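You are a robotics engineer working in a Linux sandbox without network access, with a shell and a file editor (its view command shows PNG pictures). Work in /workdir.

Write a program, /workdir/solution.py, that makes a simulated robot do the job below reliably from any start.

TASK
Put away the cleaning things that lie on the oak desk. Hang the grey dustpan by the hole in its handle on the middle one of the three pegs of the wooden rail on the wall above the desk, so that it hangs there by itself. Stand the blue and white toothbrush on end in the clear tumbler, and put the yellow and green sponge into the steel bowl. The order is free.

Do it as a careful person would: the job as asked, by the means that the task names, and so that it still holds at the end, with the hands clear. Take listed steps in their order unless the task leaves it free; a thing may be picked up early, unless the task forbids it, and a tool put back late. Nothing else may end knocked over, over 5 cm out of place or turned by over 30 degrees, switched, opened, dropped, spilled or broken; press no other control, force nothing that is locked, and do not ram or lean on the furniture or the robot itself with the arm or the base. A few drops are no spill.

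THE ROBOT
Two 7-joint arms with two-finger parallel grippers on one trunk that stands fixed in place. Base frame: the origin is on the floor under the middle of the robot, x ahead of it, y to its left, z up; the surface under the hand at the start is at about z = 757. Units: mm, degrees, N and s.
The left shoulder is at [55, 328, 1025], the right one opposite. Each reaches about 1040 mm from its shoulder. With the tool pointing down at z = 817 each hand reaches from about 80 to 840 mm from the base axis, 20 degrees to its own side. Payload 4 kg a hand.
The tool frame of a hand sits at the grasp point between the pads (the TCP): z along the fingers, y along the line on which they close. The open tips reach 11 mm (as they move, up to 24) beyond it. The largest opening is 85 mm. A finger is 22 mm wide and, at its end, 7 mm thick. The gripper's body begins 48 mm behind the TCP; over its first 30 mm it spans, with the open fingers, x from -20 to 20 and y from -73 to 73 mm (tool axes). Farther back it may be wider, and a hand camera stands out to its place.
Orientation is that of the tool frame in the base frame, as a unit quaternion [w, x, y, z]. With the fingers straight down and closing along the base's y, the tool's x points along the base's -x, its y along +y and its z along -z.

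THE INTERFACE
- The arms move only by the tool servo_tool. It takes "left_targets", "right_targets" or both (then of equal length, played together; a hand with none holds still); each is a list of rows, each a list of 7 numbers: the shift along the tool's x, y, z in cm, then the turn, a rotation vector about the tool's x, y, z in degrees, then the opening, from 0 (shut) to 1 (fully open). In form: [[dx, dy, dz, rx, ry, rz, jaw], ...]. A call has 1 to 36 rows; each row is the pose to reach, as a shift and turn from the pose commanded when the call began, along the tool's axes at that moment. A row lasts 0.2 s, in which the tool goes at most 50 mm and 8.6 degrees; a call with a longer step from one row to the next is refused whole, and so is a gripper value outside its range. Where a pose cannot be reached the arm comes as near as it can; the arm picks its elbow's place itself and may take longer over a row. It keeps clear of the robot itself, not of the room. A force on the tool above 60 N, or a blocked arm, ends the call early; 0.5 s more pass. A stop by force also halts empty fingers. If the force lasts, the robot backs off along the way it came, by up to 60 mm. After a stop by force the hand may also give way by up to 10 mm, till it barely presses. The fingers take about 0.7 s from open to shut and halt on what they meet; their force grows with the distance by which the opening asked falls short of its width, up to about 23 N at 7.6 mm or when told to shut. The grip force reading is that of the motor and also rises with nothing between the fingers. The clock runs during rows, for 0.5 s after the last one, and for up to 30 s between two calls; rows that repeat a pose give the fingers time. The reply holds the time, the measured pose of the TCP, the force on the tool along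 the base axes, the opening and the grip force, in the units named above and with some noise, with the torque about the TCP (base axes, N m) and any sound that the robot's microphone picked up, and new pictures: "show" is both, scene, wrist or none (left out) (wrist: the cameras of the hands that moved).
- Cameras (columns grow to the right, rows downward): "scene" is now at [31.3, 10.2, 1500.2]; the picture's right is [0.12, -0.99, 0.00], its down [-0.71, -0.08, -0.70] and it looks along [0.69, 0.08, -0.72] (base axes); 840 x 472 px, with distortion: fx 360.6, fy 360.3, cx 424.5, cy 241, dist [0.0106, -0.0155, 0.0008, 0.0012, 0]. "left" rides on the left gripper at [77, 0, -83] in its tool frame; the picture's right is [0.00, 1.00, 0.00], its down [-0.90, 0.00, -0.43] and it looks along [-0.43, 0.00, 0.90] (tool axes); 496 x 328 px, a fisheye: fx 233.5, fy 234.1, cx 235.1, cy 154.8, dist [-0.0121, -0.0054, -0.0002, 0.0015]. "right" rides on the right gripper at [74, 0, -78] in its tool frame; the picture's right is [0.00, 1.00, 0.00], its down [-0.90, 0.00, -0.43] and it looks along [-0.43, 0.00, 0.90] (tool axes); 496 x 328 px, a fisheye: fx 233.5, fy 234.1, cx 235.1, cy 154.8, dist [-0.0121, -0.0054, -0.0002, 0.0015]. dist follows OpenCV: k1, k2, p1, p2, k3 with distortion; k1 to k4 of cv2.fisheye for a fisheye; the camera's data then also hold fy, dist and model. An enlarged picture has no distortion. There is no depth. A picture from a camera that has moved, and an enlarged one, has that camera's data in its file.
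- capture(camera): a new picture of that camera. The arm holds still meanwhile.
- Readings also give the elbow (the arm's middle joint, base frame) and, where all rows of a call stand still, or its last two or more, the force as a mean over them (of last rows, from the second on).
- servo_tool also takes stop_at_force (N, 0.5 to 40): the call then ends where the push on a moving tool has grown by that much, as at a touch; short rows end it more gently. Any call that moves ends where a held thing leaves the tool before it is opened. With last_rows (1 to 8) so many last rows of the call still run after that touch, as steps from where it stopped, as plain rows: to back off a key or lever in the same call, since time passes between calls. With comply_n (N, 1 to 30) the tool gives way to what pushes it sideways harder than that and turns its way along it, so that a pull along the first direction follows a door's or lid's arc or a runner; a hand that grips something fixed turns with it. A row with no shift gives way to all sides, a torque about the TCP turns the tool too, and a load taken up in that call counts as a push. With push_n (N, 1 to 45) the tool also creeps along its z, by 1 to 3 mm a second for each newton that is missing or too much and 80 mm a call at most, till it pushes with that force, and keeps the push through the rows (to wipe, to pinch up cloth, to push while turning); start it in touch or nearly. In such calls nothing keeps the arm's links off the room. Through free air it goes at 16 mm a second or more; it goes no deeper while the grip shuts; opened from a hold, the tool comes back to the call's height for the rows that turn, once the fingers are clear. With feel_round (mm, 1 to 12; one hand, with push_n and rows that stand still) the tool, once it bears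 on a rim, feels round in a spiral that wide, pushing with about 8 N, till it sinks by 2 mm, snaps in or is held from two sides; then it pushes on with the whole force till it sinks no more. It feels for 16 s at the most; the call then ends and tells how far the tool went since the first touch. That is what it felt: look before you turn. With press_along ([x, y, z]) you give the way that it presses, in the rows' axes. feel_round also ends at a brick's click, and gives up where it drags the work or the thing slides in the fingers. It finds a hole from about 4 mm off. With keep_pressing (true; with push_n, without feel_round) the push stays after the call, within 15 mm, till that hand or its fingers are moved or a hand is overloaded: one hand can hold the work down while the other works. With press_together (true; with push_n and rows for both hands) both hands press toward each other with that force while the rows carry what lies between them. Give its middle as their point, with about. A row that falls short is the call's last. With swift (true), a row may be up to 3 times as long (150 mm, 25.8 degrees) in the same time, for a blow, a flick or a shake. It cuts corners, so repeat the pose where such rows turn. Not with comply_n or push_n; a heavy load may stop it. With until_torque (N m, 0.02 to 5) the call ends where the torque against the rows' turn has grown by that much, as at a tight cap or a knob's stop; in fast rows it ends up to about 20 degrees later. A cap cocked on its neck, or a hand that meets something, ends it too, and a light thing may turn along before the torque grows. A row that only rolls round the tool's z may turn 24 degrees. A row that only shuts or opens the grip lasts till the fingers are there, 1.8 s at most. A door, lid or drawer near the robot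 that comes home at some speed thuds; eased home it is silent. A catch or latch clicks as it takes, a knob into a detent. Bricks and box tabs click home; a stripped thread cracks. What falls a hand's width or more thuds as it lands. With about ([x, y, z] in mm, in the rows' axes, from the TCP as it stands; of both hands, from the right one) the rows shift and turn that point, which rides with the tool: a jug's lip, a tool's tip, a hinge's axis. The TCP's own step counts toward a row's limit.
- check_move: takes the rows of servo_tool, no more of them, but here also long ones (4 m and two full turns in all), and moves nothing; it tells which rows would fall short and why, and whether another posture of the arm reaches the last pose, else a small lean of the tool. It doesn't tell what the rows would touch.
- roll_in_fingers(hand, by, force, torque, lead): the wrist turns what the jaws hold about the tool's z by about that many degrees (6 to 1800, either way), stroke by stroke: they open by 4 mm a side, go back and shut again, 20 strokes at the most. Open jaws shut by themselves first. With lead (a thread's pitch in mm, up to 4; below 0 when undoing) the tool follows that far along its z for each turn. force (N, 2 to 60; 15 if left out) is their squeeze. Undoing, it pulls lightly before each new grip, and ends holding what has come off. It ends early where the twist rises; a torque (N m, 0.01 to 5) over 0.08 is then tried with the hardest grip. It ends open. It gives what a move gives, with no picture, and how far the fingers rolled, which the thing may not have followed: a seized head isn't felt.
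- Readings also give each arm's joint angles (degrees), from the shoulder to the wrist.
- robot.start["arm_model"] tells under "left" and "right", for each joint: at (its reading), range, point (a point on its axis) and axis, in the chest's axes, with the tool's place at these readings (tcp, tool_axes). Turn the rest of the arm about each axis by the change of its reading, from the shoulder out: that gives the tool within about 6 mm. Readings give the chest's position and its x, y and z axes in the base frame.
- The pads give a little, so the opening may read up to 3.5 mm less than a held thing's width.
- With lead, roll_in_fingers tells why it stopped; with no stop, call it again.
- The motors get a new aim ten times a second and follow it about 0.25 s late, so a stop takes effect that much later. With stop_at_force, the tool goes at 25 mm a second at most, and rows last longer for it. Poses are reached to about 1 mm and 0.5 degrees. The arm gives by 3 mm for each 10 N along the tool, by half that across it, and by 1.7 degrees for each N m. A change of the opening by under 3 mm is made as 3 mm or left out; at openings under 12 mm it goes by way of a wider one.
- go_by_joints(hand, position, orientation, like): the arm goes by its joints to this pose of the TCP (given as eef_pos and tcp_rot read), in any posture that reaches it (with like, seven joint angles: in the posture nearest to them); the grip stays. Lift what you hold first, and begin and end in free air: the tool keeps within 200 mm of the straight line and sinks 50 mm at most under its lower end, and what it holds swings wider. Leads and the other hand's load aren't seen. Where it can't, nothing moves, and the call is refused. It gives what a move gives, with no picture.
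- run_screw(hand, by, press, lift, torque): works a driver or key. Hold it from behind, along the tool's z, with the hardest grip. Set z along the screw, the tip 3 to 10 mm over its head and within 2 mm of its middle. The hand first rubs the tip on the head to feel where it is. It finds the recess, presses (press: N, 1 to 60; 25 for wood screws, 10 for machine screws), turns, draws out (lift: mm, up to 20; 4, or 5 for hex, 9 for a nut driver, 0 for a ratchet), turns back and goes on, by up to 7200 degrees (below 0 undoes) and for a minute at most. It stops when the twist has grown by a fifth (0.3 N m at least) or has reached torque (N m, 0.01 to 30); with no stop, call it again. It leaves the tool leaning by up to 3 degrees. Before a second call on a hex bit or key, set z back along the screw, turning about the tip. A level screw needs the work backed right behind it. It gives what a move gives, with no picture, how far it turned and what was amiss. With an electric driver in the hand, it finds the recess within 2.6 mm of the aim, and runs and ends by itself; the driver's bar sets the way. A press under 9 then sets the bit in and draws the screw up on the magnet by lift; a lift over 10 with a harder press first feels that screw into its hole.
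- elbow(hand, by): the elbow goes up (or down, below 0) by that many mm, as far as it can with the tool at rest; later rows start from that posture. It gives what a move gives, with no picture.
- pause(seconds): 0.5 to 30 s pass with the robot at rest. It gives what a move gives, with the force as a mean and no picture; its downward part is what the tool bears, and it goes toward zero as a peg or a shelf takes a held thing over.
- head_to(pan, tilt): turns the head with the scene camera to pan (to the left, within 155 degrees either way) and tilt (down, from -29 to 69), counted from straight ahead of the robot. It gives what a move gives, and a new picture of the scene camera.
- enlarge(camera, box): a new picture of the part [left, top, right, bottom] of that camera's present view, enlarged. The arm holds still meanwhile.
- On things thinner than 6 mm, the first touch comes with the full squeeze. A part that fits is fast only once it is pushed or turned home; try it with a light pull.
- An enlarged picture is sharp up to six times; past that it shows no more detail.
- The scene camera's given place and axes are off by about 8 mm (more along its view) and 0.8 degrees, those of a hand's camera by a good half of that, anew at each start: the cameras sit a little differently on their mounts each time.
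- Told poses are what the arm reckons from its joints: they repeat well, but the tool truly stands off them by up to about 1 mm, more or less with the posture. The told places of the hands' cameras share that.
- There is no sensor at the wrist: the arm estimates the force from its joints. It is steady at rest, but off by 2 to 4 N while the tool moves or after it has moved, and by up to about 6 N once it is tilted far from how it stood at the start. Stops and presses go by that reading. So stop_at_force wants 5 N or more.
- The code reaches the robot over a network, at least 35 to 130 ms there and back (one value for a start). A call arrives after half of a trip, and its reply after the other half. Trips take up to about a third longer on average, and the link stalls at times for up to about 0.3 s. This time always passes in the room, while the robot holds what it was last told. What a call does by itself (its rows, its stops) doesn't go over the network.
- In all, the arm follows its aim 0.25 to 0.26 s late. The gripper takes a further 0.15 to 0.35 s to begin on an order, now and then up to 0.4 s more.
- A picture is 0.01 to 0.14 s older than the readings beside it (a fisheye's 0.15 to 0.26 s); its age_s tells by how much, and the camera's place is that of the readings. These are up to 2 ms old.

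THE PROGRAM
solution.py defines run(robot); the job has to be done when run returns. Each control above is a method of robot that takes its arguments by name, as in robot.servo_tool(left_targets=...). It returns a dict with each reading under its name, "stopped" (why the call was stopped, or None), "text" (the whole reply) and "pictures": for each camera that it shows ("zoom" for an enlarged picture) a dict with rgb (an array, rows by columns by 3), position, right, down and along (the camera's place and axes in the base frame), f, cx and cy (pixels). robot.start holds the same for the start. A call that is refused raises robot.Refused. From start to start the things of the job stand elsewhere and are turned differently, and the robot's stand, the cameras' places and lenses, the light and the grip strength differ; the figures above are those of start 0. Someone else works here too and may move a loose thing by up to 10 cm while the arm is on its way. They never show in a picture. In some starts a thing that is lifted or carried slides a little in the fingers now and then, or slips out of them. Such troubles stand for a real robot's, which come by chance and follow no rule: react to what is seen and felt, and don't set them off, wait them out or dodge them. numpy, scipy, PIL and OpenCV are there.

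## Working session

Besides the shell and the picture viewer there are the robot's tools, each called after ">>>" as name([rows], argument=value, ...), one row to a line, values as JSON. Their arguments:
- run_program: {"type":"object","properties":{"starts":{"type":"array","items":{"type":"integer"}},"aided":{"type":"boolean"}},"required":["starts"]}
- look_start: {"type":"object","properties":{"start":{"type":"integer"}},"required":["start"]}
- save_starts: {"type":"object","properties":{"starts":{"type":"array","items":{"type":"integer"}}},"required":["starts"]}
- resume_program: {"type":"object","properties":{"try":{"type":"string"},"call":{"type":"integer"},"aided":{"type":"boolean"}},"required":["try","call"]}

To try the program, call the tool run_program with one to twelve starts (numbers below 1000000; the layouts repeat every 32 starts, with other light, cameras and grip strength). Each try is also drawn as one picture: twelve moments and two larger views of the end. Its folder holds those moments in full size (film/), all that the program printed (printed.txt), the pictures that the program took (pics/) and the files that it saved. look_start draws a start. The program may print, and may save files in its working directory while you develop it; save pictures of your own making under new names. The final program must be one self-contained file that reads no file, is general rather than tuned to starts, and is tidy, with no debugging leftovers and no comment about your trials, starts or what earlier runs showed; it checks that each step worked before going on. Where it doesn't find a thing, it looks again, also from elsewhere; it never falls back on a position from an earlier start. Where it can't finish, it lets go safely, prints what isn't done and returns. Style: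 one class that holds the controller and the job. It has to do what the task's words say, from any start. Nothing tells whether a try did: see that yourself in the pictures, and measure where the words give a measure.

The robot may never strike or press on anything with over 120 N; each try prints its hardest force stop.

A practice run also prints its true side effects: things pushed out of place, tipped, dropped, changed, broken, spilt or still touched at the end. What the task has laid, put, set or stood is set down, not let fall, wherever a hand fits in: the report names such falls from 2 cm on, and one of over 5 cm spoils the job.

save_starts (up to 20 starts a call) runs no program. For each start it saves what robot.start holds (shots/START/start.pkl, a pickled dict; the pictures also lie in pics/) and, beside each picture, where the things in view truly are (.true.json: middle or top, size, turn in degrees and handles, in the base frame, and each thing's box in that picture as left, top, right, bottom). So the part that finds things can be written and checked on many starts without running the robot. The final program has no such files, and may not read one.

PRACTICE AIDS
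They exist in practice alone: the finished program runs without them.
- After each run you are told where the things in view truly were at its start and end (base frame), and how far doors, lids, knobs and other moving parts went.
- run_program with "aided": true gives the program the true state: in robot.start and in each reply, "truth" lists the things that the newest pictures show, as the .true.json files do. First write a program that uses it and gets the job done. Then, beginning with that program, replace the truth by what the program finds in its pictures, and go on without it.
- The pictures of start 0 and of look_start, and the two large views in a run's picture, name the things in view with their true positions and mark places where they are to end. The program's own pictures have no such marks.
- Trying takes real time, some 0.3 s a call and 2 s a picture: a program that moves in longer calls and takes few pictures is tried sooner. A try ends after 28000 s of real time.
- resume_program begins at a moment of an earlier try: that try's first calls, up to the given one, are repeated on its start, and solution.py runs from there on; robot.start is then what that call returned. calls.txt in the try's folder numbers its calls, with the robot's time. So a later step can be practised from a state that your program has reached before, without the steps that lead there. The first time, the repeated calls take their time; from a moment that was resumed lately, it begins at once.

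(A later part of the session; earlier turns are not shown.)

```bash
cd /workdir && ls && cat dev/build.sh && wc -l src/*.py && cat src/10_head.py src/12_pictures.py
```

```text
dev
pics
runs
shots
solution.py
src
start0
#!/bin/sh
cd /workdir; cat src/[0-9]*.py > solution.py; [ "$1" = t ] && cat dev/trace.py >> solution.py; python3 -m py_compile solution.py; rm -rf __pycache__
  170 src/10_head.py
  267 src/12_pictures.py
   61 src/13_wall.py
    9 src/14_searches.py
   24 src/15_init.py
  226 src/20_motion.py
  114 src/30_looking.py
  400 src/40_job.py
    3 src/90_run.py
 1274 total
"""Put the sponge into the bowl, stand the toothbrush in the tumbler and hang up the dustpan.

Lengths are mm and angles degrees, in the base frame. A pose is (position, rotation matrix).
"""
from collections import namedtuple
from itertools import product

import cv2
import numpy as np
from scipy import ndimage
from scipy.spatial import KDTree
from scipy.spatial.transform import Rotation

X, Y, Z = np.eye(3)
DESK = 757.0
DESK_MIDDLE, DESK_REACH = np.array([590.0, 60.0]), np.array([390.0, 640.0])

# The arms: shoulders, lengths of upper arm, forearm and hand, and the sense of each joint.
SHOULDER = {"left": np.array([60.0, 329.0, 1025.0]), "right": np.array([60.0, -329.0, 1025.0])}
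UPPER_ARM, FOREARM, HAND = 420.8, 314.4, 309.5
SENSE = {"left": np.array([-1, 1, 1, 1, 1, 1, 1]), "right": np.array([1, 1, -1, 1, -1, 1, -1])}
REST = {"left": np.array([400.0, 470.0, 1130.0]), "right": np.array([400.0, -310.0, 1130.0])}
OTHER = {"left": "right", "right": "left"}
FULL_OPENING = 85.0
HAND_CAMERA = np.array([75.0, 0.0, -80.0])
HOVER = 60.0  # how far over its grasp a hand stops to look
ROUNDS, TRIES = 5, 3  # rounds through the jobs, and tries at each in a round

# The things. The dustpan is measured from its hole, the toothbrush from the end of its handle.
SPONGE_SIZES = (90.0, 60.0, 32.0), (90.0, 32.0, 60.0)  # lying flat, or on its edge
BOWL_RADIUS, BOWL_HEIGHT = 119.0, 100.0
TUMBLER_RADIUS, TUMBLER_HEIGHT, TUMBLER_FLOOR = 38.5, 92.0, 10.0
BRUSH_BLUE, BRUSH_HEAD, BRUSH_LENGTH = (22.0, 92.0), 158.0, 190.0
PAN_TIP, PAN_BACK, PAN_LIP, PAN_HALF = -14.5, 112.0, 328.0, 122.0
HANDLE_HEIGHT, HANDLE_WIDTH = 49.0, 21.5
RAIL_LENGTH, RAIL_HEIGHT = 330.0, 46.0
HANDLE_END = ((-6, 10.8), (3.3, 10.5), (6.6, 9.7), (9.6, 6.8), (13.6, 1.6), (13.6, 0))  # past the hole, half width
PEG_LENGTH, PEG_WIDTH, PEG_RISE = 68.0, 3.6, 7.0

# What a hand has to keep clear of: (middle ahead, half length, half width, height, rounding).
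PRISMS = {"bowl": [(0, 0, 0, BOWL_HEIGHT, BOWL_RADIUS)],
          "tumbler": [(0, 0, 0, TUMBLER_HEIGHT, TUMBLER_RADIUS + 1)],
          "toothbrush": [(BRUSH_LENGTH / 2, BRUSH_LENGTH / 2, 0, 17, 7)],
          "standing toothbrush": [(45, 45, 0, 180, 25)],
          "dustpan": [((PAN_BACK + PAN_LIP) / 2, (PAN_LIP - PAN_BACK) / 2, PAN_HALF, 64, 0),
                      (PAN_BACK / 2, PAN_BACK / 2, 0, 62, HANDLE_WIDTH / 2 + 2)]}

# A thing on the desk; the toothbrush in the fingers; a picture with its camera; a picture laid out on a level plane.
Thing = namedtuple("Thing", "xy heading size", defaults=(0.0, None))
Hold = namedtuple("Hold", "grip swivel depth")
View = namedtuple("View", "tint eye axes focus centre angles radii")
Chart = namedtuple("Chart", "light red blue corner scale eye level")


def unit(vector):
    return np.asarray(vector, float) / np.linalg.norm(vector)


def turn(axis, degrees):
    return Rotation.from_rotvec(unit(axis) * np.radians(degrees)).as_matrix()


def towards(heading, dip=0.0):
    heading, dip = np.radians([heading, dip])
    return np.array([np.cos(heading) * np.cos(dip), np.sin(heading) * np.cos(dip), -np.sin(dip)])


def heading_of(vector):
    return np.degrees(np.arctan2(vector[1], vector[0]))


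def wrap(degrees, period=360.0):
    return (degrees + period / 2) % period - period / 2


def aim(fingers, camera_side):
    """The tool's rotation with its z along `fingers` and its x toward `camera_side`."""
    z = unit(fingers)
    x = unit(camera_side - np.dot(camera_side, z) * z)
    return np.column_stack([x, np.cross(z, x), z])


def above_desk(xy, height):
    return np.array([xy[0], xy[1], DESK + height])


def hands_near(thing):
    """Both hands, the one on the thing's side first."""
    return sorted(SHOULDER, key=lambda hand: abs(SHOULDER[hand][1] - thing.xy[1]))


def looking_down(position):
    return [(position, aim(-Z, towards(heading))) for heading in range(0, 360, 30)]


def raised(pose, by):
    return pose[0] + by * Z, pose[1]


def moved(pose, along):
    """The pose shifted along its own axes."""
    return pose[0] + pose[1] @ along, pose[1]


def bend(pose, other):
    """The turn from one pose to another, as a rotation vector in the first one's axes."""
    return Rotation.from_matrix(pose[1].T @ other[1]).as_rotvec(degrees=True)


def steps(poses, step, spin):
    """Poses along a way through the given ones, at most `step` and `spin` apart, and closer at both ends."""
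    turns = [bend(a, b) for a, b in zip(poses, poses[1:])]
    lengths = [max(np.linalg.norm(b[0] - a[0]) / step, np.linalg.norm(t) / spin, 1e-6)
               for a, b, t in zip(poses, poses[1:], turns)]
    pace = np.ones(int(np.ceil(sum(lengths))) + 2)
    pace[[0, -1]] = 0.5
    path = []
    for mark in np.interp(np.cumsum(pace) / pace.sum(), np.cumsum([0, *lengths]) / sum(lengths), range(len(poses))):
        i = min(int(mark), len(turns) - 1)
        path.append((poses[i][0] + (mark - i) * (poses[i + 1][0] - poses[i][0]),
                     poses[i][1] @ Rotation.from_rotvec((mark - i) * turns[i], degrees=True).as_matrix()))
    return path


def tip_reach(opening):
    """How far the finger tips stand beyond the TCP at this opening."""
    return 24.0 - 13.0 * (max(opening - 10.0, 0.0) / 75.0) ** 2


def block(xs, ys, zs):
    return np.array(list(product(xs, ys, zs)), float)


def hoop(radius, height):
    return np.array([radius * towards(heading) + height * Z for heading in range(0, 360, 10)])


def rod(start, end, width, height):
    return np.array([(x, *(towards(h)[:2] * width / 2 + (0, height))) for x in (start, end) for h in range(0, 360, 45)])


def held_brush(hold):
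    """Points along the toothbrush from its foot up, in the tool's axes."""
    return hold.depth * Z + np.outer(np.linspace(0, BRUSH_LENGTH, 10) - hold.grip, turn(Y, hold.swivel) @ X)


def placed(points, thing):
    """Points given in a thing's own axes, in the base frame."""
    return points @ turn(Z, thing.heading).T + above_desk(thing.xy, 0)


PAN_BODY = np.vstack([block((PAN_BACK, PAN_BACK + 48), (-PAN_HALF, PAN_HALF), (0, 50)),
                      block((PAN_LIP,), (-PAN_HALF, PAN_HALF), (0, 4))])
PAN_HANDLE = np.vstack([rod(-5, PAN_BACK - 35, HANDLE_WIDTH, HANDLE_HEIGHT), rod(PAN_TIP, 0, 4, HANDLE_HEIGHT)])

PEG_AXES = aim(towards(0, PEG_RISE), Z)  # z runs along a peg toward the wall
PAN_POSTURE = {"flips": [True], "swivels": [-30]}  # leaves the right wrist room to roll the dustpan up

# Where a thing is taken, and the points that it then takes up in the tool's axes.
BRUSH_GRIPS, PAN_GRIP = (115.0, 135.0), 76.0
BRUSH_DEPTH = 20.0  # how far beyond the TCP the toothbrush lies between the finger tips
BRUSH_LEAN = 17.0  # how it leans as it goes into the tumbler
NO_LOAD = np.empty((0, 3))
SPONGE_LOAD = block((-50, 0, 50), (-30, 30), (24,))
PAN_LOAD = (PAN_GRIP, 0, HANDLE_HEIGHT) - np.vstack([
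    block((PAN_BACK, PAN_LIP), np.linspace(-PAN_HALF, PAN_HALF, 15), (2,)),
    block(np.linspace(PAN_BACK, PAN_LIP, 13), (-PAN_HALF, PAN_HALF), (2,)),
    block((PAN_BACK, PAN_BACK + 48), np.linspace(-PAN_HALF, PAN_HALF, 9), (55,)),
    block(np.linspace(PAN_TIP, PAN_BACK, 7), (-10, 10), (HANDLE_HEIGHT - 7,))])

# ---------------------------------------------------------------------- pictures

def make_view(picture, oak=None, shift=0.0):
    """A picture as log brightness, redness and blueness, counted from the desk's if `oak` is given."""
    logs = np.log(cv2.GaussianBlur(np.asarray(picture["rgb"], np.float32), (0, 0), 0.8) + 4)
    tint = np.dstack([logs.mean(axis=2), logs[..., 0] - logs[..., 1], logs[..., 2] - logs[..., 1]])
    if oak is not None:
        tint[..., 1:] -= oak
        desk = np.abs(tint[..., 1:]).max(axis=2) < 0.04
        tint[..., 0] -= np.median(tint[desk, 0] if desk.mean() > 0.02 else tint[..., 0])
    k = picture.get("dist", np.zeros(5))
    if picture.get("model") == "fisheye":
        angles = np.linspace(0, 1.07, 400)
        radii = angles * np.polyval([k[3], k[2], k[1], k[0], 1], angles ** 2)
    else:
        angles = np.linspace(0, 0.98, 400)
        radii = np.tan(angles) * np.polyval([k[4], k[1], k[0], 1], np.tan(angles) ** 2)
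    return View(tint, np.array(picture["position"]) + shift, np.array([picture[n] for n in ("right", "down", "along")]),
                np.array([picture["f"], picture.get("fy", picture["f"])]), np.array([picture["cx"], picture["cy"]]),
                angles, radii)


def project(view, points):
    """The pixels at which the points show; far out of the picture for those beyond the lens's field."""
    local = (points - view.eye) @ view.axes.T
    off = np.linalg.norm(local[..., :2], axis=-1, keepdims=True) + 1e-9
    radius = np.interp(np.arctan2(off, local[..., 2:]), view.angles, view.radii, right=9.0)
    return view.centre + view.focus * local[..., :2] / off * radius


def sight(view, pixel):
    """The direction in which a pixel looks."""
    flat = (pixel - view.centre) / view.focus
    radius = np.linalg.norm(flat) + 1e-9
    angle = np.interp(radius, view.radii, view.angles)
    return np.r_[flat / radius * np.sin(angle), np.cos(angle)] @ view.axes


def sample(view, points):
    """Brightness, redness and blueness at a grid of points; NaN where the picture doesn't show them."""
    pixels = project(view, points).astype(np.float32)
    return np.moveaxis(cv2.remap(view.tint, pixels, None, cv2.INTER_LINEAR, borderValue=(np.nan,) * 3), -1, 0)


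def make_chart(view, middle, reach, scale, height):
    corner, level = middle - reach, DESK + height
    xs, ys = np.meshgrid(*(np.arange(low, high, scale) for low, high in zip(corner, middle + reach)))
    return Chart(*sample(view, np.dstack([xs, ys, np.full_like(xs, level)])), corner, scale, view.eye, level)


def oak_tint(picture):
    """The redness and blueness that the bare desk has for this camera."""
    chart = make_chart(make_view(picture), DESK_MIDDLE, 0.75 * DESK_REACH, 10, 0)
    lit = chart.light > np.log(30)
    return np.array([np.median(chart.red[lit]), np.median(chart.blue[lit])])


def chart_middle(chart):
    return chart.corner + chart.scale * (np.array(chart.light.shape[::-1]) // 2)


def chart_pixels(chart, points):
    """Where points at any height show in a chart."""
    stretch = (chart.eye[2] - chart.level) / np.maximum(chart.eye[2] - points[:, 2:], 10)
    return (chart.eye[:2] + (points[:, :2] - chart.eye[:2]) * stretch - chart.corner) / chart.scale


def outline(chart, solids, thing, line=0.0):
    """The outline of convex solids in a chart: filled, or as a line so many mm wide."""
    mask = np.zeros(chart.light.shape, np.float32)
    for solid in solids:
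        hull = cv2.convexHull(np.round(chart_pixels(chart, placed(solid, thing)) * 16).astype(np.int32))
        if line:
            cv2.polylines(mask, [hull], True, 1, max(1, round(line / chart.scale)), shift=4)
        else:
            cv2.fillConvexPoly(mask, hull, 1, shift=4)
    return mask


def fringe(mask, pixels):
    size = 2 * round(pixels) + 1
    return cv2.dilate(mask, cv2.getStructuringElement(cv2.MORPH_ELLIPSE, (size, size))) - mask


def evidence(*tests, unknown=False):
    """From -1 to 1: how well each cell passes all the tests (passed above 0); 0 where that can't be told."""
    return np.where(unknown, 0, np.nan_to_num(np.clip(np.minimum.reduce(tests), -1, 1))).astype(np.float32)


def greyness(chart):
    return evidence((chart.blue - 0.07) / 0.04, (chart.red + 0.17) / 0.05, (0.36 - chart.blue) / 0.05,
                    unknown=chart.light < -0.7)


def sponginess(chart):
    return evidence((-chart.red - chart.blue - 0.3) / 0.1, (0.05 - chart.blue) / 0.05, unknown=chart.light < -1.6)


def blueness(chart):
    return evidence((chart.blue + 0.5 * chart.red - 0.24) / 0.05, unknown=chart.light < -1.5)


def dark_lines(chart, width):
    """How much darker each cell is than what lies on both sides of it."""
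    size = 2 * round(width / chart.scale) + 1
    light = np.nan_to_num(chart.light, nan=-9)
    closed = cv2.morphologyEx(light, cv2.MORPH_CLOSE, cv2.getStructuringElement(cv2.MORPH_ELLIPSE, (size, size)))
    return closed - chart.light


def best_fit(fits):
    return max(fits, key=lambda fit: fit[0])


def match(chart, parts, headings, margin, tries=3):
    """A few fits of a thing to a chart: (quality up to 1, thing). Its parts are (evidence, solids, line width)."""
    rows, columns = chart.light.shape
    best, best_heading = np.full((rows, columns), -np.inf), np.zeros((rows, columns))
    for heading in headings:
        total = 0
        for signs, solids, line in parts:
            mask = outline(chart, solids, Thing(chart_middle(chart), heading), line)
            around = fringe(mask, margin / chart.scale)
            kernel = mask / mask.sum() - 0.6 * around / around.sum()
            left, top, width, height = cv2.boundingRect(np.uint8(kernel != 0))
            reach = np.abs([[left - columns // 2, top - rows // 2],
                            [left + width - 1 - columns // 2, top + height - 1 - rows // 2]]).max(axis=0)
            kernel = cv2.getRectSubPix(kernel, (2 * reach + 1).tolist(), (columns // 2, rows // 2))
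            total = total + cv2.filter2D(signs, -1, kernel, borderType=cv2.BORDER_CONSTANT)
        best_heading[total > best] = heading
        best = np.maximum(best, total)
    peaks = np.argwhere(best == ndimage.maximum_filter(best, round(60 / chart.scale)))
    fits = []
    for row, column in sorted(peaks, key=lambda peak: -best[tuple(peak)])[:tries]:
        first = Thing(chart.corner + chart.scale * np.array([column, row]), best_heading[row, column])
        thing = settle(chart, parts, first, len(headings) > 1)
        shares = [agreement(chart, part, thing, margin) for part in parts]
        fits.append((min(shares[0], np.mean(shares)), thing))
    return fits


def settle(chart, parts, thing, turning):
    """Shift and turn a thing by ever smaller steps till its outline takes in the most evidence."""
    def score(trial):
        return sum(weight * np.vdot(signs, outline(chart, solids, trial, line))
                   for weight, (signs, solids, line) in zip(weights, parts))

    weights = [max(outline(chart, solids, thing, line).sum(), 1) ** -0.5 for _, solids, line in parts]
    span = np.vstack([solid for _, solids, _ in parts for solid in solids])[:, 0]
    moves = [((1, 0), 0), ((0, 1), 0)] + [((0, 0), 1), ((0, -span.mean() / 100), 1)] * turning
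    high = score(thing)
    for step in chart.scale * np.array([4, 2, 1, 0.5]):
        for _ in range(12):
            trials = [Thing(thing.xy + size * turn(Z, thing.heading)[:2, :2] @ shift,
                            thing.heading + np.degrees(size / 100) * spin)
                      for shift, spin in moves for size in (-step, step)]
            scores = [score(trial) for trial in trials]
            if max(scores) <= high:
                break
            high, thing = max(scores), trials[np.argmax(scores)]
    return thing._replace(heading=wrap(thing.heading))


def agreement(chart, part, thing, margin, seen=0.5):
    """The share of a part's outline that looks right, less the share of its surroundings that looks the same."""
    signs, solids, line = part
    mask = outline(chart, solids, thing, line)
    near = mask + fringe(mask, 1)
    around = fringe(near, margin / chart.scale)
    known, right = signs != 0, signs > 0
    whole = outline(chart, solids, thing._replace(xy=chart_middle(chart)), line).sum()
    return (mask[right].sum() / max(mask[known].sum(), seen * whole)
            - around[right].sum() / max(around[known].sum(), 1))


def find_sponge(view, middle, reach, scale):
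    chart = make_chart(view, middle, reach, scale, 30)
    signs = sponginess(chart)
    fits = []
    for size, bias in zip(SPONGE_SIZES, (0, -0.04)):
        solids = [block(*[(-side / 2, side / 2) for side in size[:2]], (0, size[2]))]
        quality, thing = best_fit(match(chart, [(signs, solids, 0)], range(0, 180, 15), 10))
        inside = outline(chart, solids, thing) > 0.5
        yellow = np.mean((chart.blue[inside] < -0.35) & (chart.red[inside] > -0.15))
        white = np.mean(greyness(chart)[fringe(np.float32(inside), 25 / scale) + inside > 0] > 0)
        fits.append((quality + bias + min(yellow, 0.05) - 0.3 * white, thing._replace(size=size)))
    return best_fit(fits)


def find_toothbrush(view, middle, reach, scale):
    chart = make_chart(view, middle, reach, scale, 7)
    white = evidence((chart.blue - 0.05) / 0.04, (0.3 - chart.blue) / 0.05, (chart.light + 0.3) / 0.1,
                     unknown=chart.light < -1.0)
    whites = [rod(0, BRUSH_BLUE[0], 10, 5), rod(BRUSH_BLUE[1], BRUSH_HEAD, 8, 6), rod(BRUSH_HEAD, BRUSH_LENGTH, 13, 9)]
    parts = [(blueness(chart), [rod(*BRUSH_BLUE, 11, 5)], 0), (white, whites, 0)]
    return best_fit(match(chart, parts, range(0, 360, 6), 8))


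def find_held_toothbrush(view, pose):
    """(quality, hold): how the toothbrush sits between the pads, from its blue stretch and its white foot."""
    holds = block(range(85, 166, 3), range(-30, 81, 2), BRUSH_DEPTH + np.arange(-8, 9, 2))
    grip, swivel, depth = holds.T[..., None, None]
    along = np.cos(np.radians(swivel)) * pose[1][:, 0] - np.sin(np.radians(swivel)) * pose[1][:, 2]
    across = np.cross(along, pose[0] - view.eye)
    across /= np.linalg.norm(across, axis=-1, keepdims=True)
    marks = np.arange(3.0, 110.0, 6.0)
    points = pose[0] + depth * pose[1][:, 2] + (marks[:, None] - grip) * along
    left, middle, right = (sample(view, points + side * across) for side in (-10, 0, 10))
    light, _, blue = np.clip(np.nan_to_num(middle - np.maximum(left, right)) / 0.25, -0.3, 1)
    foot, neck = marks < BRUSH_BLUE[0], marks > BRUSH_BLUE[1]
    scores = (np.where(foot | neck, -blue.clip(min=0), blue) + light * foot).sum(axis=1) / (~neck).sum()
    return scores.max(), Hold(*holds[scores > scores.max() - 0.03].mean(axis=0))


def find_dustpan(view, middle, reach, scale):
    chart = make_chart(view, middle, reach, scale, 45)
    signs = np.where(chart.light > 0.35, -1, greyness(chart))
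    quality, pan = best_fit(match(chart, [(signs, [PAN_BODY], 0), (signs, [PAN_HANDLE], 0)], range(0, 360, 6), 12))
    end = above_desk(pan.xy, HANDLE_HEIGHT), aim(-Z, -towards(pan.heading))
    if np.linalg.norm(view.eye - end[0]) < 250:
        sharpness, hole = find_hole(view, end, np.zeros(3))
        if sharpness > 0.25:
            pan = pan._replace(xy=moved(end, hole)[0][:2])
    return quality, pan


def find_tumbler(view, middle, reach, scale):
    chart = make_chart(view, middle, reach, scale, TUMBLER_HEIGHT)
    signs = evidence((dark_lines(chart, 4.5) - 0.06) / 0.05, unknown=chart.light < -1.3)
    return best_fit(match(chart, [(signs, [hoop(TUMBLER_RADIUS, TUMBLER_HEIGHT)], 1.0)], [0], 7, tries=5))


def find_bowl(view, middle, reach, scale):
    chart = make_chart(view, middle, reach, scale, BOWL_HEIGHT)
    hidden = (chart.light < -1.3) | (sponginess(chart) > 0)
    shine = evidence((dark_lines(chart._replace(light=-chart.light), 7) - 0.08) / 0.06, unknown=hidden)
    fits = []
    for quality, bowl in match(chart, [(shine, [hoop(BOWL_RADIUS - 3, BOWL_HEIGHT)], 2.0)], [0], 8):
        within = outline(chart, [hoop(BOWL_RADIUS - 15, BOWL_HEIGHT)], bowl) > 0
        wall = np.where(hidden | within, 0, greyness(chart)), [hoop(BOWL_RADIUS, BOWL_HEIGHT)], 0
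        fits.append(((quality + agreement(chart, wall, bowl, 10, seen=0.1)) / 2, bowl))
    return best_fit(fits)


def area_within(view, signs_of, vessel, radius, height):
    """How many square mm of some colour show within the outline of an upright vessel."""
    chart = make_chart(view, vessel.xy, np.full(2, radius + height), 1.0, height / 2)
    inside = outline(chart, [np.vstack([hoop(radius, 0), hoop(radius, height)])], vessel)
    return inside[signs_of(chart) > 0].sum()


def mount_error(view, pose, opening):
    """How far a hand camera sits off its told place, in the tool's axes, from the edges of the open pads."""
    half, tip = opening / 2, tip_reach(opening)
    edges = ([((x, half, tip), (0, -0.7, 0.7)) for x in np.linspace(-9, 9, 8)]
             + [((-11, half, tip - back), (-0.9, -0.5, 0)) for back in np.linspace(3, 22, 8)]
             + [((11, half + out, tip), (0.7, 0, 0.7)) for out in np.linspace(1, 6, 6)])
    points, outward = np.moveaxis(np.vstack([edges, np.multiply(edges, (1, -1, 1))]), 1, 0)
    error = np.zeros(3)
    for step, reach in ((1.0, 12), (0.25, 5)):
        trials = error + step * block(*[range(-reach, reach + 1)] * 3)
        outside, inside = (sample(view, pose[0] + (points + side * outward - trials[:, None]) @ pose[1].T)[0]
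                           for side in (1, -1))
        error = trials[np.argmax(np.clip(np.nan_to_num(outside - inside), -0.2, 0.6).mean(axis=1))]
    return error
```

```bash
cd /workdir && ls runs | tail -15 && cat runs/026_start113/printed.txt | head -40 && head -c 6000 runs/026_start113/trace.txt
```

```text
024_start5
025_start1
025_start21
026_start101
026_start102
026_start103
026_start106
026_start108
026_start109
026_start113
026_start118
026_start119
026_start124
026_start126
026_start99
hang_dustpan: no hand can get at the dustpan
  at 117.0
  at 260.2
All three things are put away.
 17.5 tumbl h 0.83 [572.2 -11. ] 0.0
 21.7 tumbl H 0.75 [592.8 -13.5] 0.0
 33.4 spong h 1.00 [446.8  58.1] 4.7
 39.1 grip r [439.5  58.8 784.2] w45.2 f8
 44.8 bowl h 0.65 [ 418.2 -233.2] 0.0
 51.2 release r [ 410.  -232.8  788. ] w 45.2
 54.9 area 6743
 56.6 rail 0.95 [ 978.3 -150.8 1244.6]
 61.4 rail 0.95 [1015.8 -151.2 1223.4]
 67.7 tip [ 949.9 -151.2 1228.3] 0.06
 78.7 bowl H 0.50 [ 413. -237.] 0.0
 84.5 hole 0.35 [3.1 0.1 3.8]
 84.5 dustp h 0.86 [534.4 199.1] 0.0
 92.7 grip l [609.9 199.2 805.2] w21.6 f38
 97.6 release l [509.9 179.4 805.7] w 21.6
117.0 hole 0.31 [ 4.6  0.3 -6.1]
117.0 dustp h 0.76 [521.6 156.8] -1.7
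117.0 clear hands
124.4 bowl H 0.55 [ 413. -237.] 0.0
129.5 hole 0.34 [2.  0.2 3.4]
129.5 dustp h 0.86 [525.  155.6] -0.9
138.1 grip l [601.2 155.  804.7] w21.6 f38
140.6 release l [561.5 134.1 805.2] w 21.6
150.0 hole 0.33 [1.3 0.2 5. ]
150.0 dustp h 0.81 [485.4 121.6] 10.3
158.4 grip r [560.1 134.4 805.8] w21.6 f38
158.4 hole 0.42 [75.5 -0.5  1.4]
175.7 hole 0.96 [76.2  1.   1.6]
177.6   peg err [ 0.3 -0.8 -0.4] False [-1.3, 1.2, -3.6]
181.6   peg err [1.  0.6 0.2] False [-0.3, 0.2, -3.3]
181.6 hole 0.97 [75.7  1.3  1.4]
183.1 release r [ 973.3 -150.6 1147.5] w 21.6
189.6 hole 0.97 [74.7  1.2 -2.3]
198.5 bowl H 0.49 [ 413. -237.] 0.0
201.0 area 0
202.2 bowl H 0.51 [ 413. -237.] 0.0
215.2 tooth h 0.86 [515.1 385.9] 63.9
225.6 grip l [566.  489.9 781.9] w10.8 f38
242.3 held 0.89 [120.7   0.4  19.3]
242.3 tumbl H 0.67 [572.8 -10.8] 0.0
248.8 release l [570.1 -20.4 886.5] w 10.8
257.3 area 789
260.2 area 736
260.2 clear hands
```

```bash
cd /workdir && cat src/13_wall.py src/14_searches.py src/15_init.py src/20_motion.py src/30_looking.py
```

```text
def pane(middle, across, up, reach, scale):
    """A grid of points round `middle` on the plane that two directions span."""
    us, vs = np.meshgrid(*(np.arange(-half, half, scale) for half in reach))
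    return middle + us[..., None] * across + vs[..., None] * up


def warmth(view, points):
    """About 1 where a view shows the rail's wood, 0 for the desk and -1 for anything grey."""
    _, red, blue = sample(view, points)
    return np.clip((red - blue - 0.02) / 0.22, -1, 1)


def find_rail(view, middle, reach, scale):
    """(quality, middle of the rail's face); its distance follows from its length."""
    points = pane(middle, Y, Z, reach, scale)
    fits = [(0.0, middle)]
    for contour in cv2.findContours(np.uint8(warmth(view, points) > 0), cv2.RETR_EXTERNAL, cv2.CHAIN_APPROX_NONE)[0]:
        (column, row), sides, _ = cv2.minAreaRect(contour)
        length, height = scale * max(sides), scale * min(sides)
        if 0.5 < length / RAIL_LENGTH < 2 and height > 0:
            misfit = abs(height / length * RAIL_LENGTH / RAIL_HEIGHT - 1.1)
            seen = points[0, 0] + scale * (column * Y + row * Z)
            fits.append((cv2.contourArea(contour) / np.prod(sides) - misfit,
                         view.eye + (seen - view.eye) * RAIL_LENGTH / length))
    return best_fit(fits)


def find_peg_tip(view, middle):
    """(quality, direction from the camera) of a peg's tip: a grey disc with wood all round."""
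    scale = 0.2
    points = pane(middle, Y, Z, (16, 16), scale)
    radii = scale * np.hypot(*np.mgrid[-20:21, -20:21])
    disc, ring = radii < PEG_WIDTH / 2, (radii >= PEG_WIDTH / 2) & (radii < PEG_WIDTH)
    scores = cv2.filter2D(np.nan_to_num(warmth(view, points)), -1, ring / ring.sum() - disc / disc.sum()) / 2
    peaks, _ = ndimage.label(scores > scores.max() - 0.1)
    return scores.max(), unit(points[peaks == peaks.flat[scores.argmax()]].mean(axis=0) - view.eye)


def crossing(eyes, lines):
    """The point nearest to all the lines of sight, and how far it is from the farthest."""
    squares = np.array([np.eye(3) - np.outer(line, line) for line in lines])
    point = np.linalg.solve(squares.sum(axis=0), np.einsum("nij,nj->i", squares, eyes))
    return point, np.linalg.norm(np.einsum("nij,nj->ni", squares, point - eyes), axis=1).max()


def find_hole(view, pose, hole):
    """(quality, the dustpan's hole in the axes of a pose), from the outline of the handle's end near `hole`."""
    corners = np.c_[HANDLE_END, np.zeros(len(HANDLE_END))]
    edges = [(point, np.cross(Z, unit(b - a))) for a, b in zip(corners, corners[1:])
             for point in np.linspace(a, b, int(np.linalg.norm(b - a) / 1.5) + 2)[1:-1]]
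    points, outward = np.moveaxis(np.vstack([edges, np.multiply(edges, (1, -1, 1))]), 1, 0)
    for step, reach, side in ((1.0, (18, 7, 7), 1.2), (0.3, (5, 4, 5), 0.5), (0.1, (4, 3, 5), 0.3)):
        trials = hole + step * block(*[range(-n, n + 1) for n in reach]) * (1, 1, 3)
        outside, inside = (warmth(view, pose[0] + (points + way * outward + trials[:, None]) @ pose[1].T)
                           for way in (side, -side))
        scores = np.nan_to_num(outside - inside).mean(axis=1) / 2
        hole = trials[scores > scores.max() - 0.01].mean(axis=0)
        if side > 1:
            quality = scores.max()
    return quality, hole


# How to look for a thing: its middle lies `ahead` of its place; chart scale and least quality from afar and near by.
Search = namedtuple("Search", "find ahead far_scale far_quality near_scale near_quality")
SEARCHES = {"sponge": Search(find_sponge, 0, 3.0, 0.75, 1.5, 0.6),
            "toothbrush": Search(find_toothbrush, 95, 2.5, 0.35, 1.2, 0.35),
            "dustpan": Search(find_dustpan, 100, 3.0, 0.62, 1.5, 0.4),
            "tumbler": Search(find_tumbler, 0, 1.5, 0.58, 1.0, 0.5),
            "bowl": Search(find_bowl, 0, 2.0, 0.3, 1.5, 0.28)}


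class Tidier:
    """The controller and the job. A step that goes wrong raises RuntimeError and is begun anew."""

    def __init__(self, robot):
        self.robot = robot
        self.state = dict(robot.start)
        self.limits = np.array(robot.start["arm_model"]["left"]["range"], float)
        self.opening = dict.fromkeys(SHOULDER, FULL_OPENING)
        self.load = dict.fromkeys(SHOULDER, NO_LOAD)
        self.taken_from = {}
        pictures = robot.start["pictures"]
        self.oak = {camera: oak_tint(picture) for camera, picture in pictures.items()}
        self.lens = {hand: (make_view(pictures[hand]), self.pose(hand)) for hand in SHOULDER}
        self.mount = {hand: mount_error(*self.lens[hand], self.width(hand)) for hand in SHOULDER}
        self.head = np.array(pictures["scene"]["position"])
        self.head_error = None
        self.things = {}
        self.clutter = None
        self.wall = 900.0
        self.peg_tip = None
        self.hole_level = 0.0
        self.done = set()

    # ------------------------------------------------------------------ moving the arms

    def call(self, control, **arguments):
        try:
            reply = getattr(self.robot, control)(**arguments)
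        except self.robot.Refused as refusal:
            raise RuntimeError(f"{control} was refused: {refusal}") from refusal
        self.state.update(reply)
        return reply

    def pose(self, hand):
        w, x, y, z = self.state[hand + "_tcp_rot"]
        return np.array(self.state[hand + "_eef_pos"], float), Rotation.from_quat([x, y, z, w]).as_matrix()

    def joints(self, hand):
        return np.array(self.state[hand + "_joint angles"], float)

    def width(self, hand):
        return self.state[hand + "_width"]

    def holds(self, hand):
        return self.width(hand) > 5 and self.state[hand + "_grasp_force"] > 2.5

    def set_jaws(self, hand, opening):
        if opening != self.opening[hand]:
            self.opening[hand] = opening
            self.call("servo_tool", **{hand + "_targets": [[0, 0, 0, 0, 0, 0, opening / FULL_OPENING]]})

    def glide(self, hand, *poses, step=25.0, spin=5.0, touch=None):
        """Go straight through the poses. With `touch` (N): True if it met something on the way."""
        path = steps([self.pose(hand), *poses], step, spin)
        guard = {} if touch is None else {"stop_at_force": touch}
        for first in range(0, len(path), 36):
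            here = self.pose(hand)
            rows = [[*((pose[0] - here[0]) @ here[1] / 10), *bend(here, pose), self.opening[hand] / FULL_OPENING]
                    for pose in path[first:first + 36]]
            stopped = self.call("servo_tool", **{hand + "_targets": np.round(rows, 4).tolist()}, **guard)["stopped"]
            if stopped and touch is not None and "force" in stopped:
                return True
            if stopped:
                raise RuntimeError(stopped)
        if np.linalg.norm(self.pose(hand)[0] - poses[-1][0]) > 8:
            raise RuntimeError(f"the {hand} hand fell short of its aim")
        return False

    def swing(self, hand, joints, pose=None):
        """Go by the joints, in pieces short enough that each keeps close to a straight line."""
        start = self.joints(hand)
        track = np.array([self.forward(hand, q)[0][0] for q in np.linspace(start, joints, 11)])
        bulge = np.linalg.norm(track - np.linspace(track[0], track[-1], 11), axis=1).max()
        if bulge < 150 and track[:, 2].min() > min(track[0, 2], track[-1, 2]) - 30:
            position, axes = pose or self.forward(hand, joints)[0]
            x, y, z, w = Rotation.from_matrix(axes).as_quat().tolist()
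            try:
                stopped = self.call("go_by_joints", hand=hand, position=position.tolist(), orientation=[w, x, y, z],
                                    like=joints.tolist())["stopped"]
            except RuntimeError:
                if np.abs(joints - start).max() < 20:
                    raise
            else:
                if stopped:
                    raise RuntimeError(stopped)
                return
        self.swing(hand, (start + joints) / 2)
        self.swing(hand, joints, pose)

    def travel(self, hand, pose, joints):
        """Bring a hand to a pose by the shortest of a few ways that keeps clear of everything."""
        start = self.joints(hand)
        ways = [[start, joints]]
        for lift in (80, 160, 260):
            up_from, up_to = self.lifted(hand, start, lift), self.lifted(hand, joints, lift)
            ways += [[start, up_from, joints], [start, up_to, joints], [start, up_from, up_to, joints]]
        for tuck in (start, joints, (start + joints) / 2):
            ways.append([start, self.lifted(hand, start, 160), np.r_[tuck[0], 5, 0, 100, tuck[4:]],
                         self.lifted(hand, joints, 160), joints])
        needed = np.minimum(self.clearances(hand, start), self.clearances(hand, joints)).clip(max=38) - 3
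        for way in ways:
            legs = [np.linspace(a, b, int(np.abs(b - a).max() / 4) + 2) for a, b in zip(way, way[1:])]
            if all((self.clearances(hand, q) >= needed).all() for leg in legs for q in leg):
                for stop in way[1:-1]:
                    self.swing(hand, stop)
                self.swing(hand, joints, pose)
                return
        raise RuntimeError(f"no clear way for the {hand} hand")

    def reach(self, hands, poses, **posture):
        """Bring the hand that gets there most easily to one of the poses; the other one rests."""
        plans = [(self.plan(hand, [pose], **posture), hand, pose) for hand in hands for pose in poses]
        if not any(plan for plan, _, _ in plans):
            raise RuntimeError("the place is out of reach")
        plan, hand, pose = min((option for option in plans if option[0]), key=lambda option: option[0][0])
        self.rest(OTHER[hand])
        self.travel(hand, pose, plan[1][0])
        return hand

    def rest(self, hand):
        """Take the hand up and to its own side, out of the view and out of the other's way."""
        position, axes = self.pose(hand)
        if np.linalg.norm(position - REST[hand]) < 10 and axes[2, 2] < -0.99 and self.joints(hand)[1] > -10:
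            return
        plans = [self.plan(hand, [pose]) for pose in looking_down(REST[hand])]
        joints = min((p for p in plans if p), key=lambda p: p[0])[1][0]
        self.travel(hand, self.forward(hand, joints)[0], joints)

    # ------------------------------------------------------------------ kinematics and clearance

    @staticmethod
    def forward(hand, joints):
        """The tool's pose, the elbow and the wrist at these joint angles."""
        q = joints * SENSE[hand]
        upper, fore, tool = Rotation.from_euler(
            "ZYZ", [[q[0], q[1], q[2]], [0, q[3], q[4]], [0, q[5], q[6] + 180]], degrees=True).as_matrix()
        elbow = SHOULDER[hand] + UPPER_ARM * upper[:, 2]
        wrist = elbow + FOREARM * (upper @ fore)[:, 2]
        axes = upper @ fore @ tool
        return (wrist + HAND * axes[:, 2], axes), elbow, wrist

    @staticmethod
    def solve(hand, pose, swivel, flipped):
        """Joint angles for a pose, the elbow `swivel` degrees off its highest place; None out of reach."""
        wrist = pose[0] - HAND * pose[1][:, 2] - SHOULDER[hand]
        span = np.linalg.norm(wrist)
        if not 260 < span < UPPER_ARM + FOREARM - 5:
            return None
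        line = wrist / span
        along = (UPPER_ARM ** 2 - FOREARM ** 2 + span ** 2) / (2 * span)
        elbow = along * line + np.sqrt(UPPER_ARM ** 2 - along ** 2) * turn(line, swivel) @ unit(Z - line[2] * line)
        pan, pitch = heading_of(elbow), np.degrees(np.arccos(elbow[2] / UPPER_ARM))
        if np.dot(elbow[:2], wrist[:2]) < 0:
            pan, pitch = wrap(pan + 180), -pitch
        upper = turn(Z, pan) @ turn(Y, pitch)
        fore = upper.T @ (wrist - elbow) / FOREARM
        twist, flex = heading_of(fore), np.degrees(np.arccos(fore[2]))
        rest = (upper @ turn(Z, twist) @ turn(Y, flex)).T @ pose[1] @ turn(Z, 180)
        sign = -1 if flipped else 1
        return SENSE[hand] * np.array([
            pan, pitch, twist, flex, heading_of(sign * rest[:, 2]),
            sign * np.degrees(np.arccos(np.clip(rest[2, 2], -1, 1))), heading_of(sign * rest[2] * [-1, 1, 0])])

    def plan(self, hand, poses, flips=(False, True), swivels=(0, -15, 15, -28, 28)):
        """(cost, joint angles) of the best posture that carries through all the poses, or None."""
        plans = []
        outward = np.sign(SHOULDER[hand][1])
        for flipped in flips:
            for swivel in swivels:
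                track = [self.solve(hand, pose, swivel, flipped) for pose in poses]
                if any(q is None for q in track):
                    return None
                track = np.array(track)
                margin = np.minimum(track - self.limits[:, 0], self.limits[:, 1] - track).min()
                if margin < 6 or np.abs(np.diff(track, axis=0)).max(initial=0) > 120:
                    continue
                arms = [self.forward(hand, q)[1:] for q in track]
                if any(outward * e[1] > max(outward * w[1], abs(SHOULDER[hand][1])) + 50 for e, w in arms):
                    continue
                change = np.abs(track[0] - self.joints(hand))
                swings_load = len(self.load[hand]) > 0 and flipped != (self.joints(hand)[5] < 0)
                cost = change.max() + change[5] + 2 * abs(swivel) + 4 * max(0, 20 - margin) + 400 * swings_load
                plans.append((cost, track))
        return min(plans, key=lambda p: p[0], default=None)

    def lifted(self, hand, joints, by):
        """The like posture with the tool as much as `by` higher, as far as the arm reaches."""
        pose = self.forward(hand, joints)[0]
        for lift in np.arange(by, 0, -20):
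            options = [self.solve(hand, raised(pose, lift), swivel, joints[5] < 0) for swivel in range(-30, 31, 10)]
            options = [q for q in options if q is not None and (q > self.limits[:, 0] + 3).all()
                       and (q < self.limits[:, 1] - 3).all() and np.abs(q - joints).max() < 70]
            if options:
                return min(options, key=lambda q: np.linalg.norm(q - joints))
        return joints

    @staticmethod
    def hand_points(opening):
        """Points on the outside of the fingers, gripper, hand camera and wrist, in the tool frame."""
        half, tip = opening / 2, tip_reach(opening)
        knuckle = 63 + 10 * opening / FULL_OPENING
        slabs = [(11, half, half + 8, tip), (11, half, half + 10, tip - 18), (11, half, half + 20, tip - 37),
                 (20, half / 2, half + 30, -35), (20, 20, knuckle, -50), (20, 20, knuckle, -78)]
        points = [(x, side * y, z) for width, inner, outer, z in slabs for side in (-1, 1)
                  for x in (-width, 0, width) for y in (inner, (inner + outer) / 2, outer)]
        points += [towards(h) * (42 if z > -140 else 50) + z * Z
                   for z in range(-80, -361, -35) for h in range(0, 360, 30)]
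        points += [(x, y, z) for x in (55, 75, 97) for y in (-18, 18) for z in (-66, -102)]
        points += [(x, y, z) for x in (60, 95) for y in (-48, 0, 48) for z in (-140, -178)]
        return np.array(points, float)

    def gaps(self, points, skip=()):
        """For each known thing, taken as upright prisms, the distance of each point from it."""
        gaps = [self.wall - points[:, 0]]
        for name, thing in self.things.items():
            if name in skip:
                continue
            local = (points[:, :2] - thing.xy) @ turn(Z, thing.heading)[:2, :2]
            prisms = [(0, *np.divide(thing.size, (2, 2, 1)), 0)] if thing.size else PRISMS[name]
            for ahead, half_length, half_width, height, rounding in prisms:
                off = np.abs(local - (ahead, 0)) - (half_length, half_width)
                beside = np.linalg.norm(off.clip(min=0), axis=1) + off.max(axis=1).clip(max=0) - rounding
                over = points[:, 2] - DESK - height
                gaps.append(np.where((beside > 0) & (over > 0), np.hypot(beside, over), np.maximum(beside, over)))
        return np.array(gaps)

    def swept(self, poses, opening, load=NO_LOAD):
        """The points that a hand and its load take up at these poses."""
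        shape = np.vstack([self.hand_points(opening), load])
        return np.vstack([position + shape @ axes.T for position, axes in poses])

    def sight_gap(self, hand, joints, point):
        """How far the arm keeps from the head's line of sight to a point."""
        pose, elbow, wrist = self.forward(hand, joints)
        return min(np.linalg.norm(np.cross(points - point, unit(self.head - point)), axis=1).min() - radius
                   for points, radius in ((self.swept([pose], 12), 0), (np.linspace(elbow, wrist, 9), 55)))

    def clutter_gap(self, points):
        """The least distance of the low ones among the points from what else lies on the desk."""
        return self.clutter.query(points[points[:, 2] < DESK + 38, :2])[0].min(initial=100.0)

    def clearances(self, hand, joints):
        """Room in passing: from each thing, from low clutter, and from tall things and the wall at the desk's end."""
        pose, elbow, wrist = self.forward(hand, joints)
        points = self.swept([pose], self.opening[hand], self.load[hand])
        over_corner = np.maximum(points[:, 1] + 300, points[:, 2] - DESK - 290).min()
        side_wall = min(points[:, 1].min(), elbow[1] - 50, wrist[1] - 50) + 500
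        return np.r_[self.gaps(points).min(axis=1), points[:, 2].min() - DESK - 60, over_corner, side_wall]

    # ------------------------------------------------------------------ looking

    def view(self, camera, picture):
        if camera == "scene":
            return make_view(picture, self.oak[camera], 0.0 if self.head_error is None else self.head_error)
        return make_view(picture, self.oak[camera], self.pose(camera)[1] @ self.mount[camera])

    def look(self, camera):
        return self.view(camera, self.call("capture", camera=camera)["pictures"][camera])

    def glance(self, pan=5, tilt=52):
        return self.view("scene", self.call("head_to", pan=pan, tilt=tilt)["pictures"]["scene"])

    def zoom(self, hand, point, half=65):
        """An enlarged view of a point from a hand's camera."""
        view, first_pose = self.lens[hand]
        position, axes = self.pose(hand)
        pixel = project(view, moved(first_pose, (point - position) @ axes)[0])
        middle = np.clip(pixel, half, np.subtract(view.tint.shape[1::-1], half)).astype(int)
        box = np.r_[middle - half, middle + half].tolist()
        return self.view(hand, self.call("enlarge", camera=hand, box=box)["pictures"]["zoom"])

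    def spot(self, view, name):
        """Look for a thing all over the desk; True if it is found."""
        search = SEARCHES[name]
        quality, thing = search.find(view, DESK_MIDDLE, DESK_REACH, search.far_scale)
        if quality >= search.far_quality:
            self.things[name] = thing
        return quality >= search.far_quality

    def locate(self, view, name):
        """Look for a thing round the place where it was last seen."""
        search, last = SEARCHES[name], self.things[name]
        middle = last.xy + search.ahead * towards(last.heading)[:2]
        quality, thing = search.find(view, middle, np.full(2, 150 + search.ahead), search.near_scale)
        as_expected = np.linalg.norm(thing.xy - last.xy) < 10
        if quality < search.near_quality * (0.5 if as_expected else 1):
            raise RuntimeError(f"the {name} isn't where it was")
        self.things[name] = thing
        return thing

    def survey(self, *wanted):
        """With the hands out of the view, find the things and the clutter, and tell which things were seen.

        Wanted ones that don't show are searched for from elsewhere.
        """
        for hand in SHOULDER:
            self.rest(hand)
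        view = self.glance()
        seen = [name for name in SEARCHES if name not in self.done and self.spot(view, name)]
        chart = make_chart(view, DESK_MIDDLE, DESK_REACH, 5, 0)
        bare = (np.hypot(chart.red, chart.blue) < 0.09) & (chart.light > -1.2)
        cells = np.c_[chart.corner + chart.scale * np.argwhere(~bare)[:, ::-1], np.full((~bare).sum(), DESK)]
        for share in np.linspace(0, 0.25, 11):
            sighted = cells + share * (view.eye - cells)
            cells = cells[(self.gaps(sighted)[1:] > 12).all(axis=0)]
        self.clutter = KDTree(cells[:, :2])
        for name in wanted:
            if name not in seen:
                self.search(name)
        return seen

    def search(self, name):
        """Look for a thing with the head turned aside, then with the hands from above."""
        if any(self.spot(self.glance(pan, 58), name) for pan in (30, -20)):
            return
        for x, y in product((420, 620), (400, 150, -100)):
            hand = self.reach(["left" if y > 0 else "right"], looking_down(above_desk((x, y), 300)))
            if self.spot(self.look(hand), name):
                return
        raise RuntimeError(f"the {name} isn't to be seen")

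    def align_head(self):
        """Learn how far the head's camera is off, from where it and a hand's camera see the tumbler."""
        self.survey("tumbler")
        hand = self.reach(SHOULDER, looking_down(above_desk(self.things["tumbler"].xy, 210)))
        by_hand = self.locate(self.look(hand), "tumbler")
        self.rest(hand)
        error = by_hand.xy - self.locate(self.glance(), "tumbler").xy
        if np.linalg.norm(error) > 45:
            raise RuntimeError("head and hand don't agree on the tumbler")
        self.head_error = np.r_[error, 0]

    def find_peg(self):
        """Find the rail with the head, then the middle peg's tip with the right hand's camera from both sides."""
        for pan in (-12, -35, 12, 35):
            quality, rail = find_rail(self.glance(pan, 20), np.array([1000.0, 0.0, 1250.0]), (900, 400), 1.5)
            if quality > 0.7:
                break
        else:
            raise RuntimeError("the rail isn't to be seen")
        self.wall = rail[0]
        outward = -PEG_LENGTH * PEG_AXES[:, 2]
        self.reach(["right"], [moved((rail + outward, PEG_AXES), (-45, 0, -90))], flips=[True], swivels=[-15])
        quality, rail = find_rail(self.look("right"), rail, (300, 110), 0.7)
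        if quality < 0.7:
            raise RuntimeError("the hand's camera doesn't find the rail")
        self.wall = rail[0]
        eyes, lines = [], []
        for side in (-24, 24):
            self.glide("right", moved((rail + outward, PEG_AXES), (-HAND_CAMERA[0], side, -20)))
            self.call("pause", seconds=0.5)
            view = self.zoom("right", rail + outward)
            quality, line = find_peg_tip(view, rail + outward)
            if quality < 0.55:
                raise RuntimeError("the middle peg isn't to be seen")
            eyes.append(view.eye)
            lines.append(line)
        tip, miss = crossing(np.array(eyes), lines)
        self.glide("right", moved((tip, PEG_AXES), (-HAND_CAMERA[0], 0, -90)))
        if miss > 1.2 or np.linalg.norm(tip - rail - outward) > 15:
            raise RuntimeError("the two views don't agree on the peg")
        self.peg_tip = tip
```

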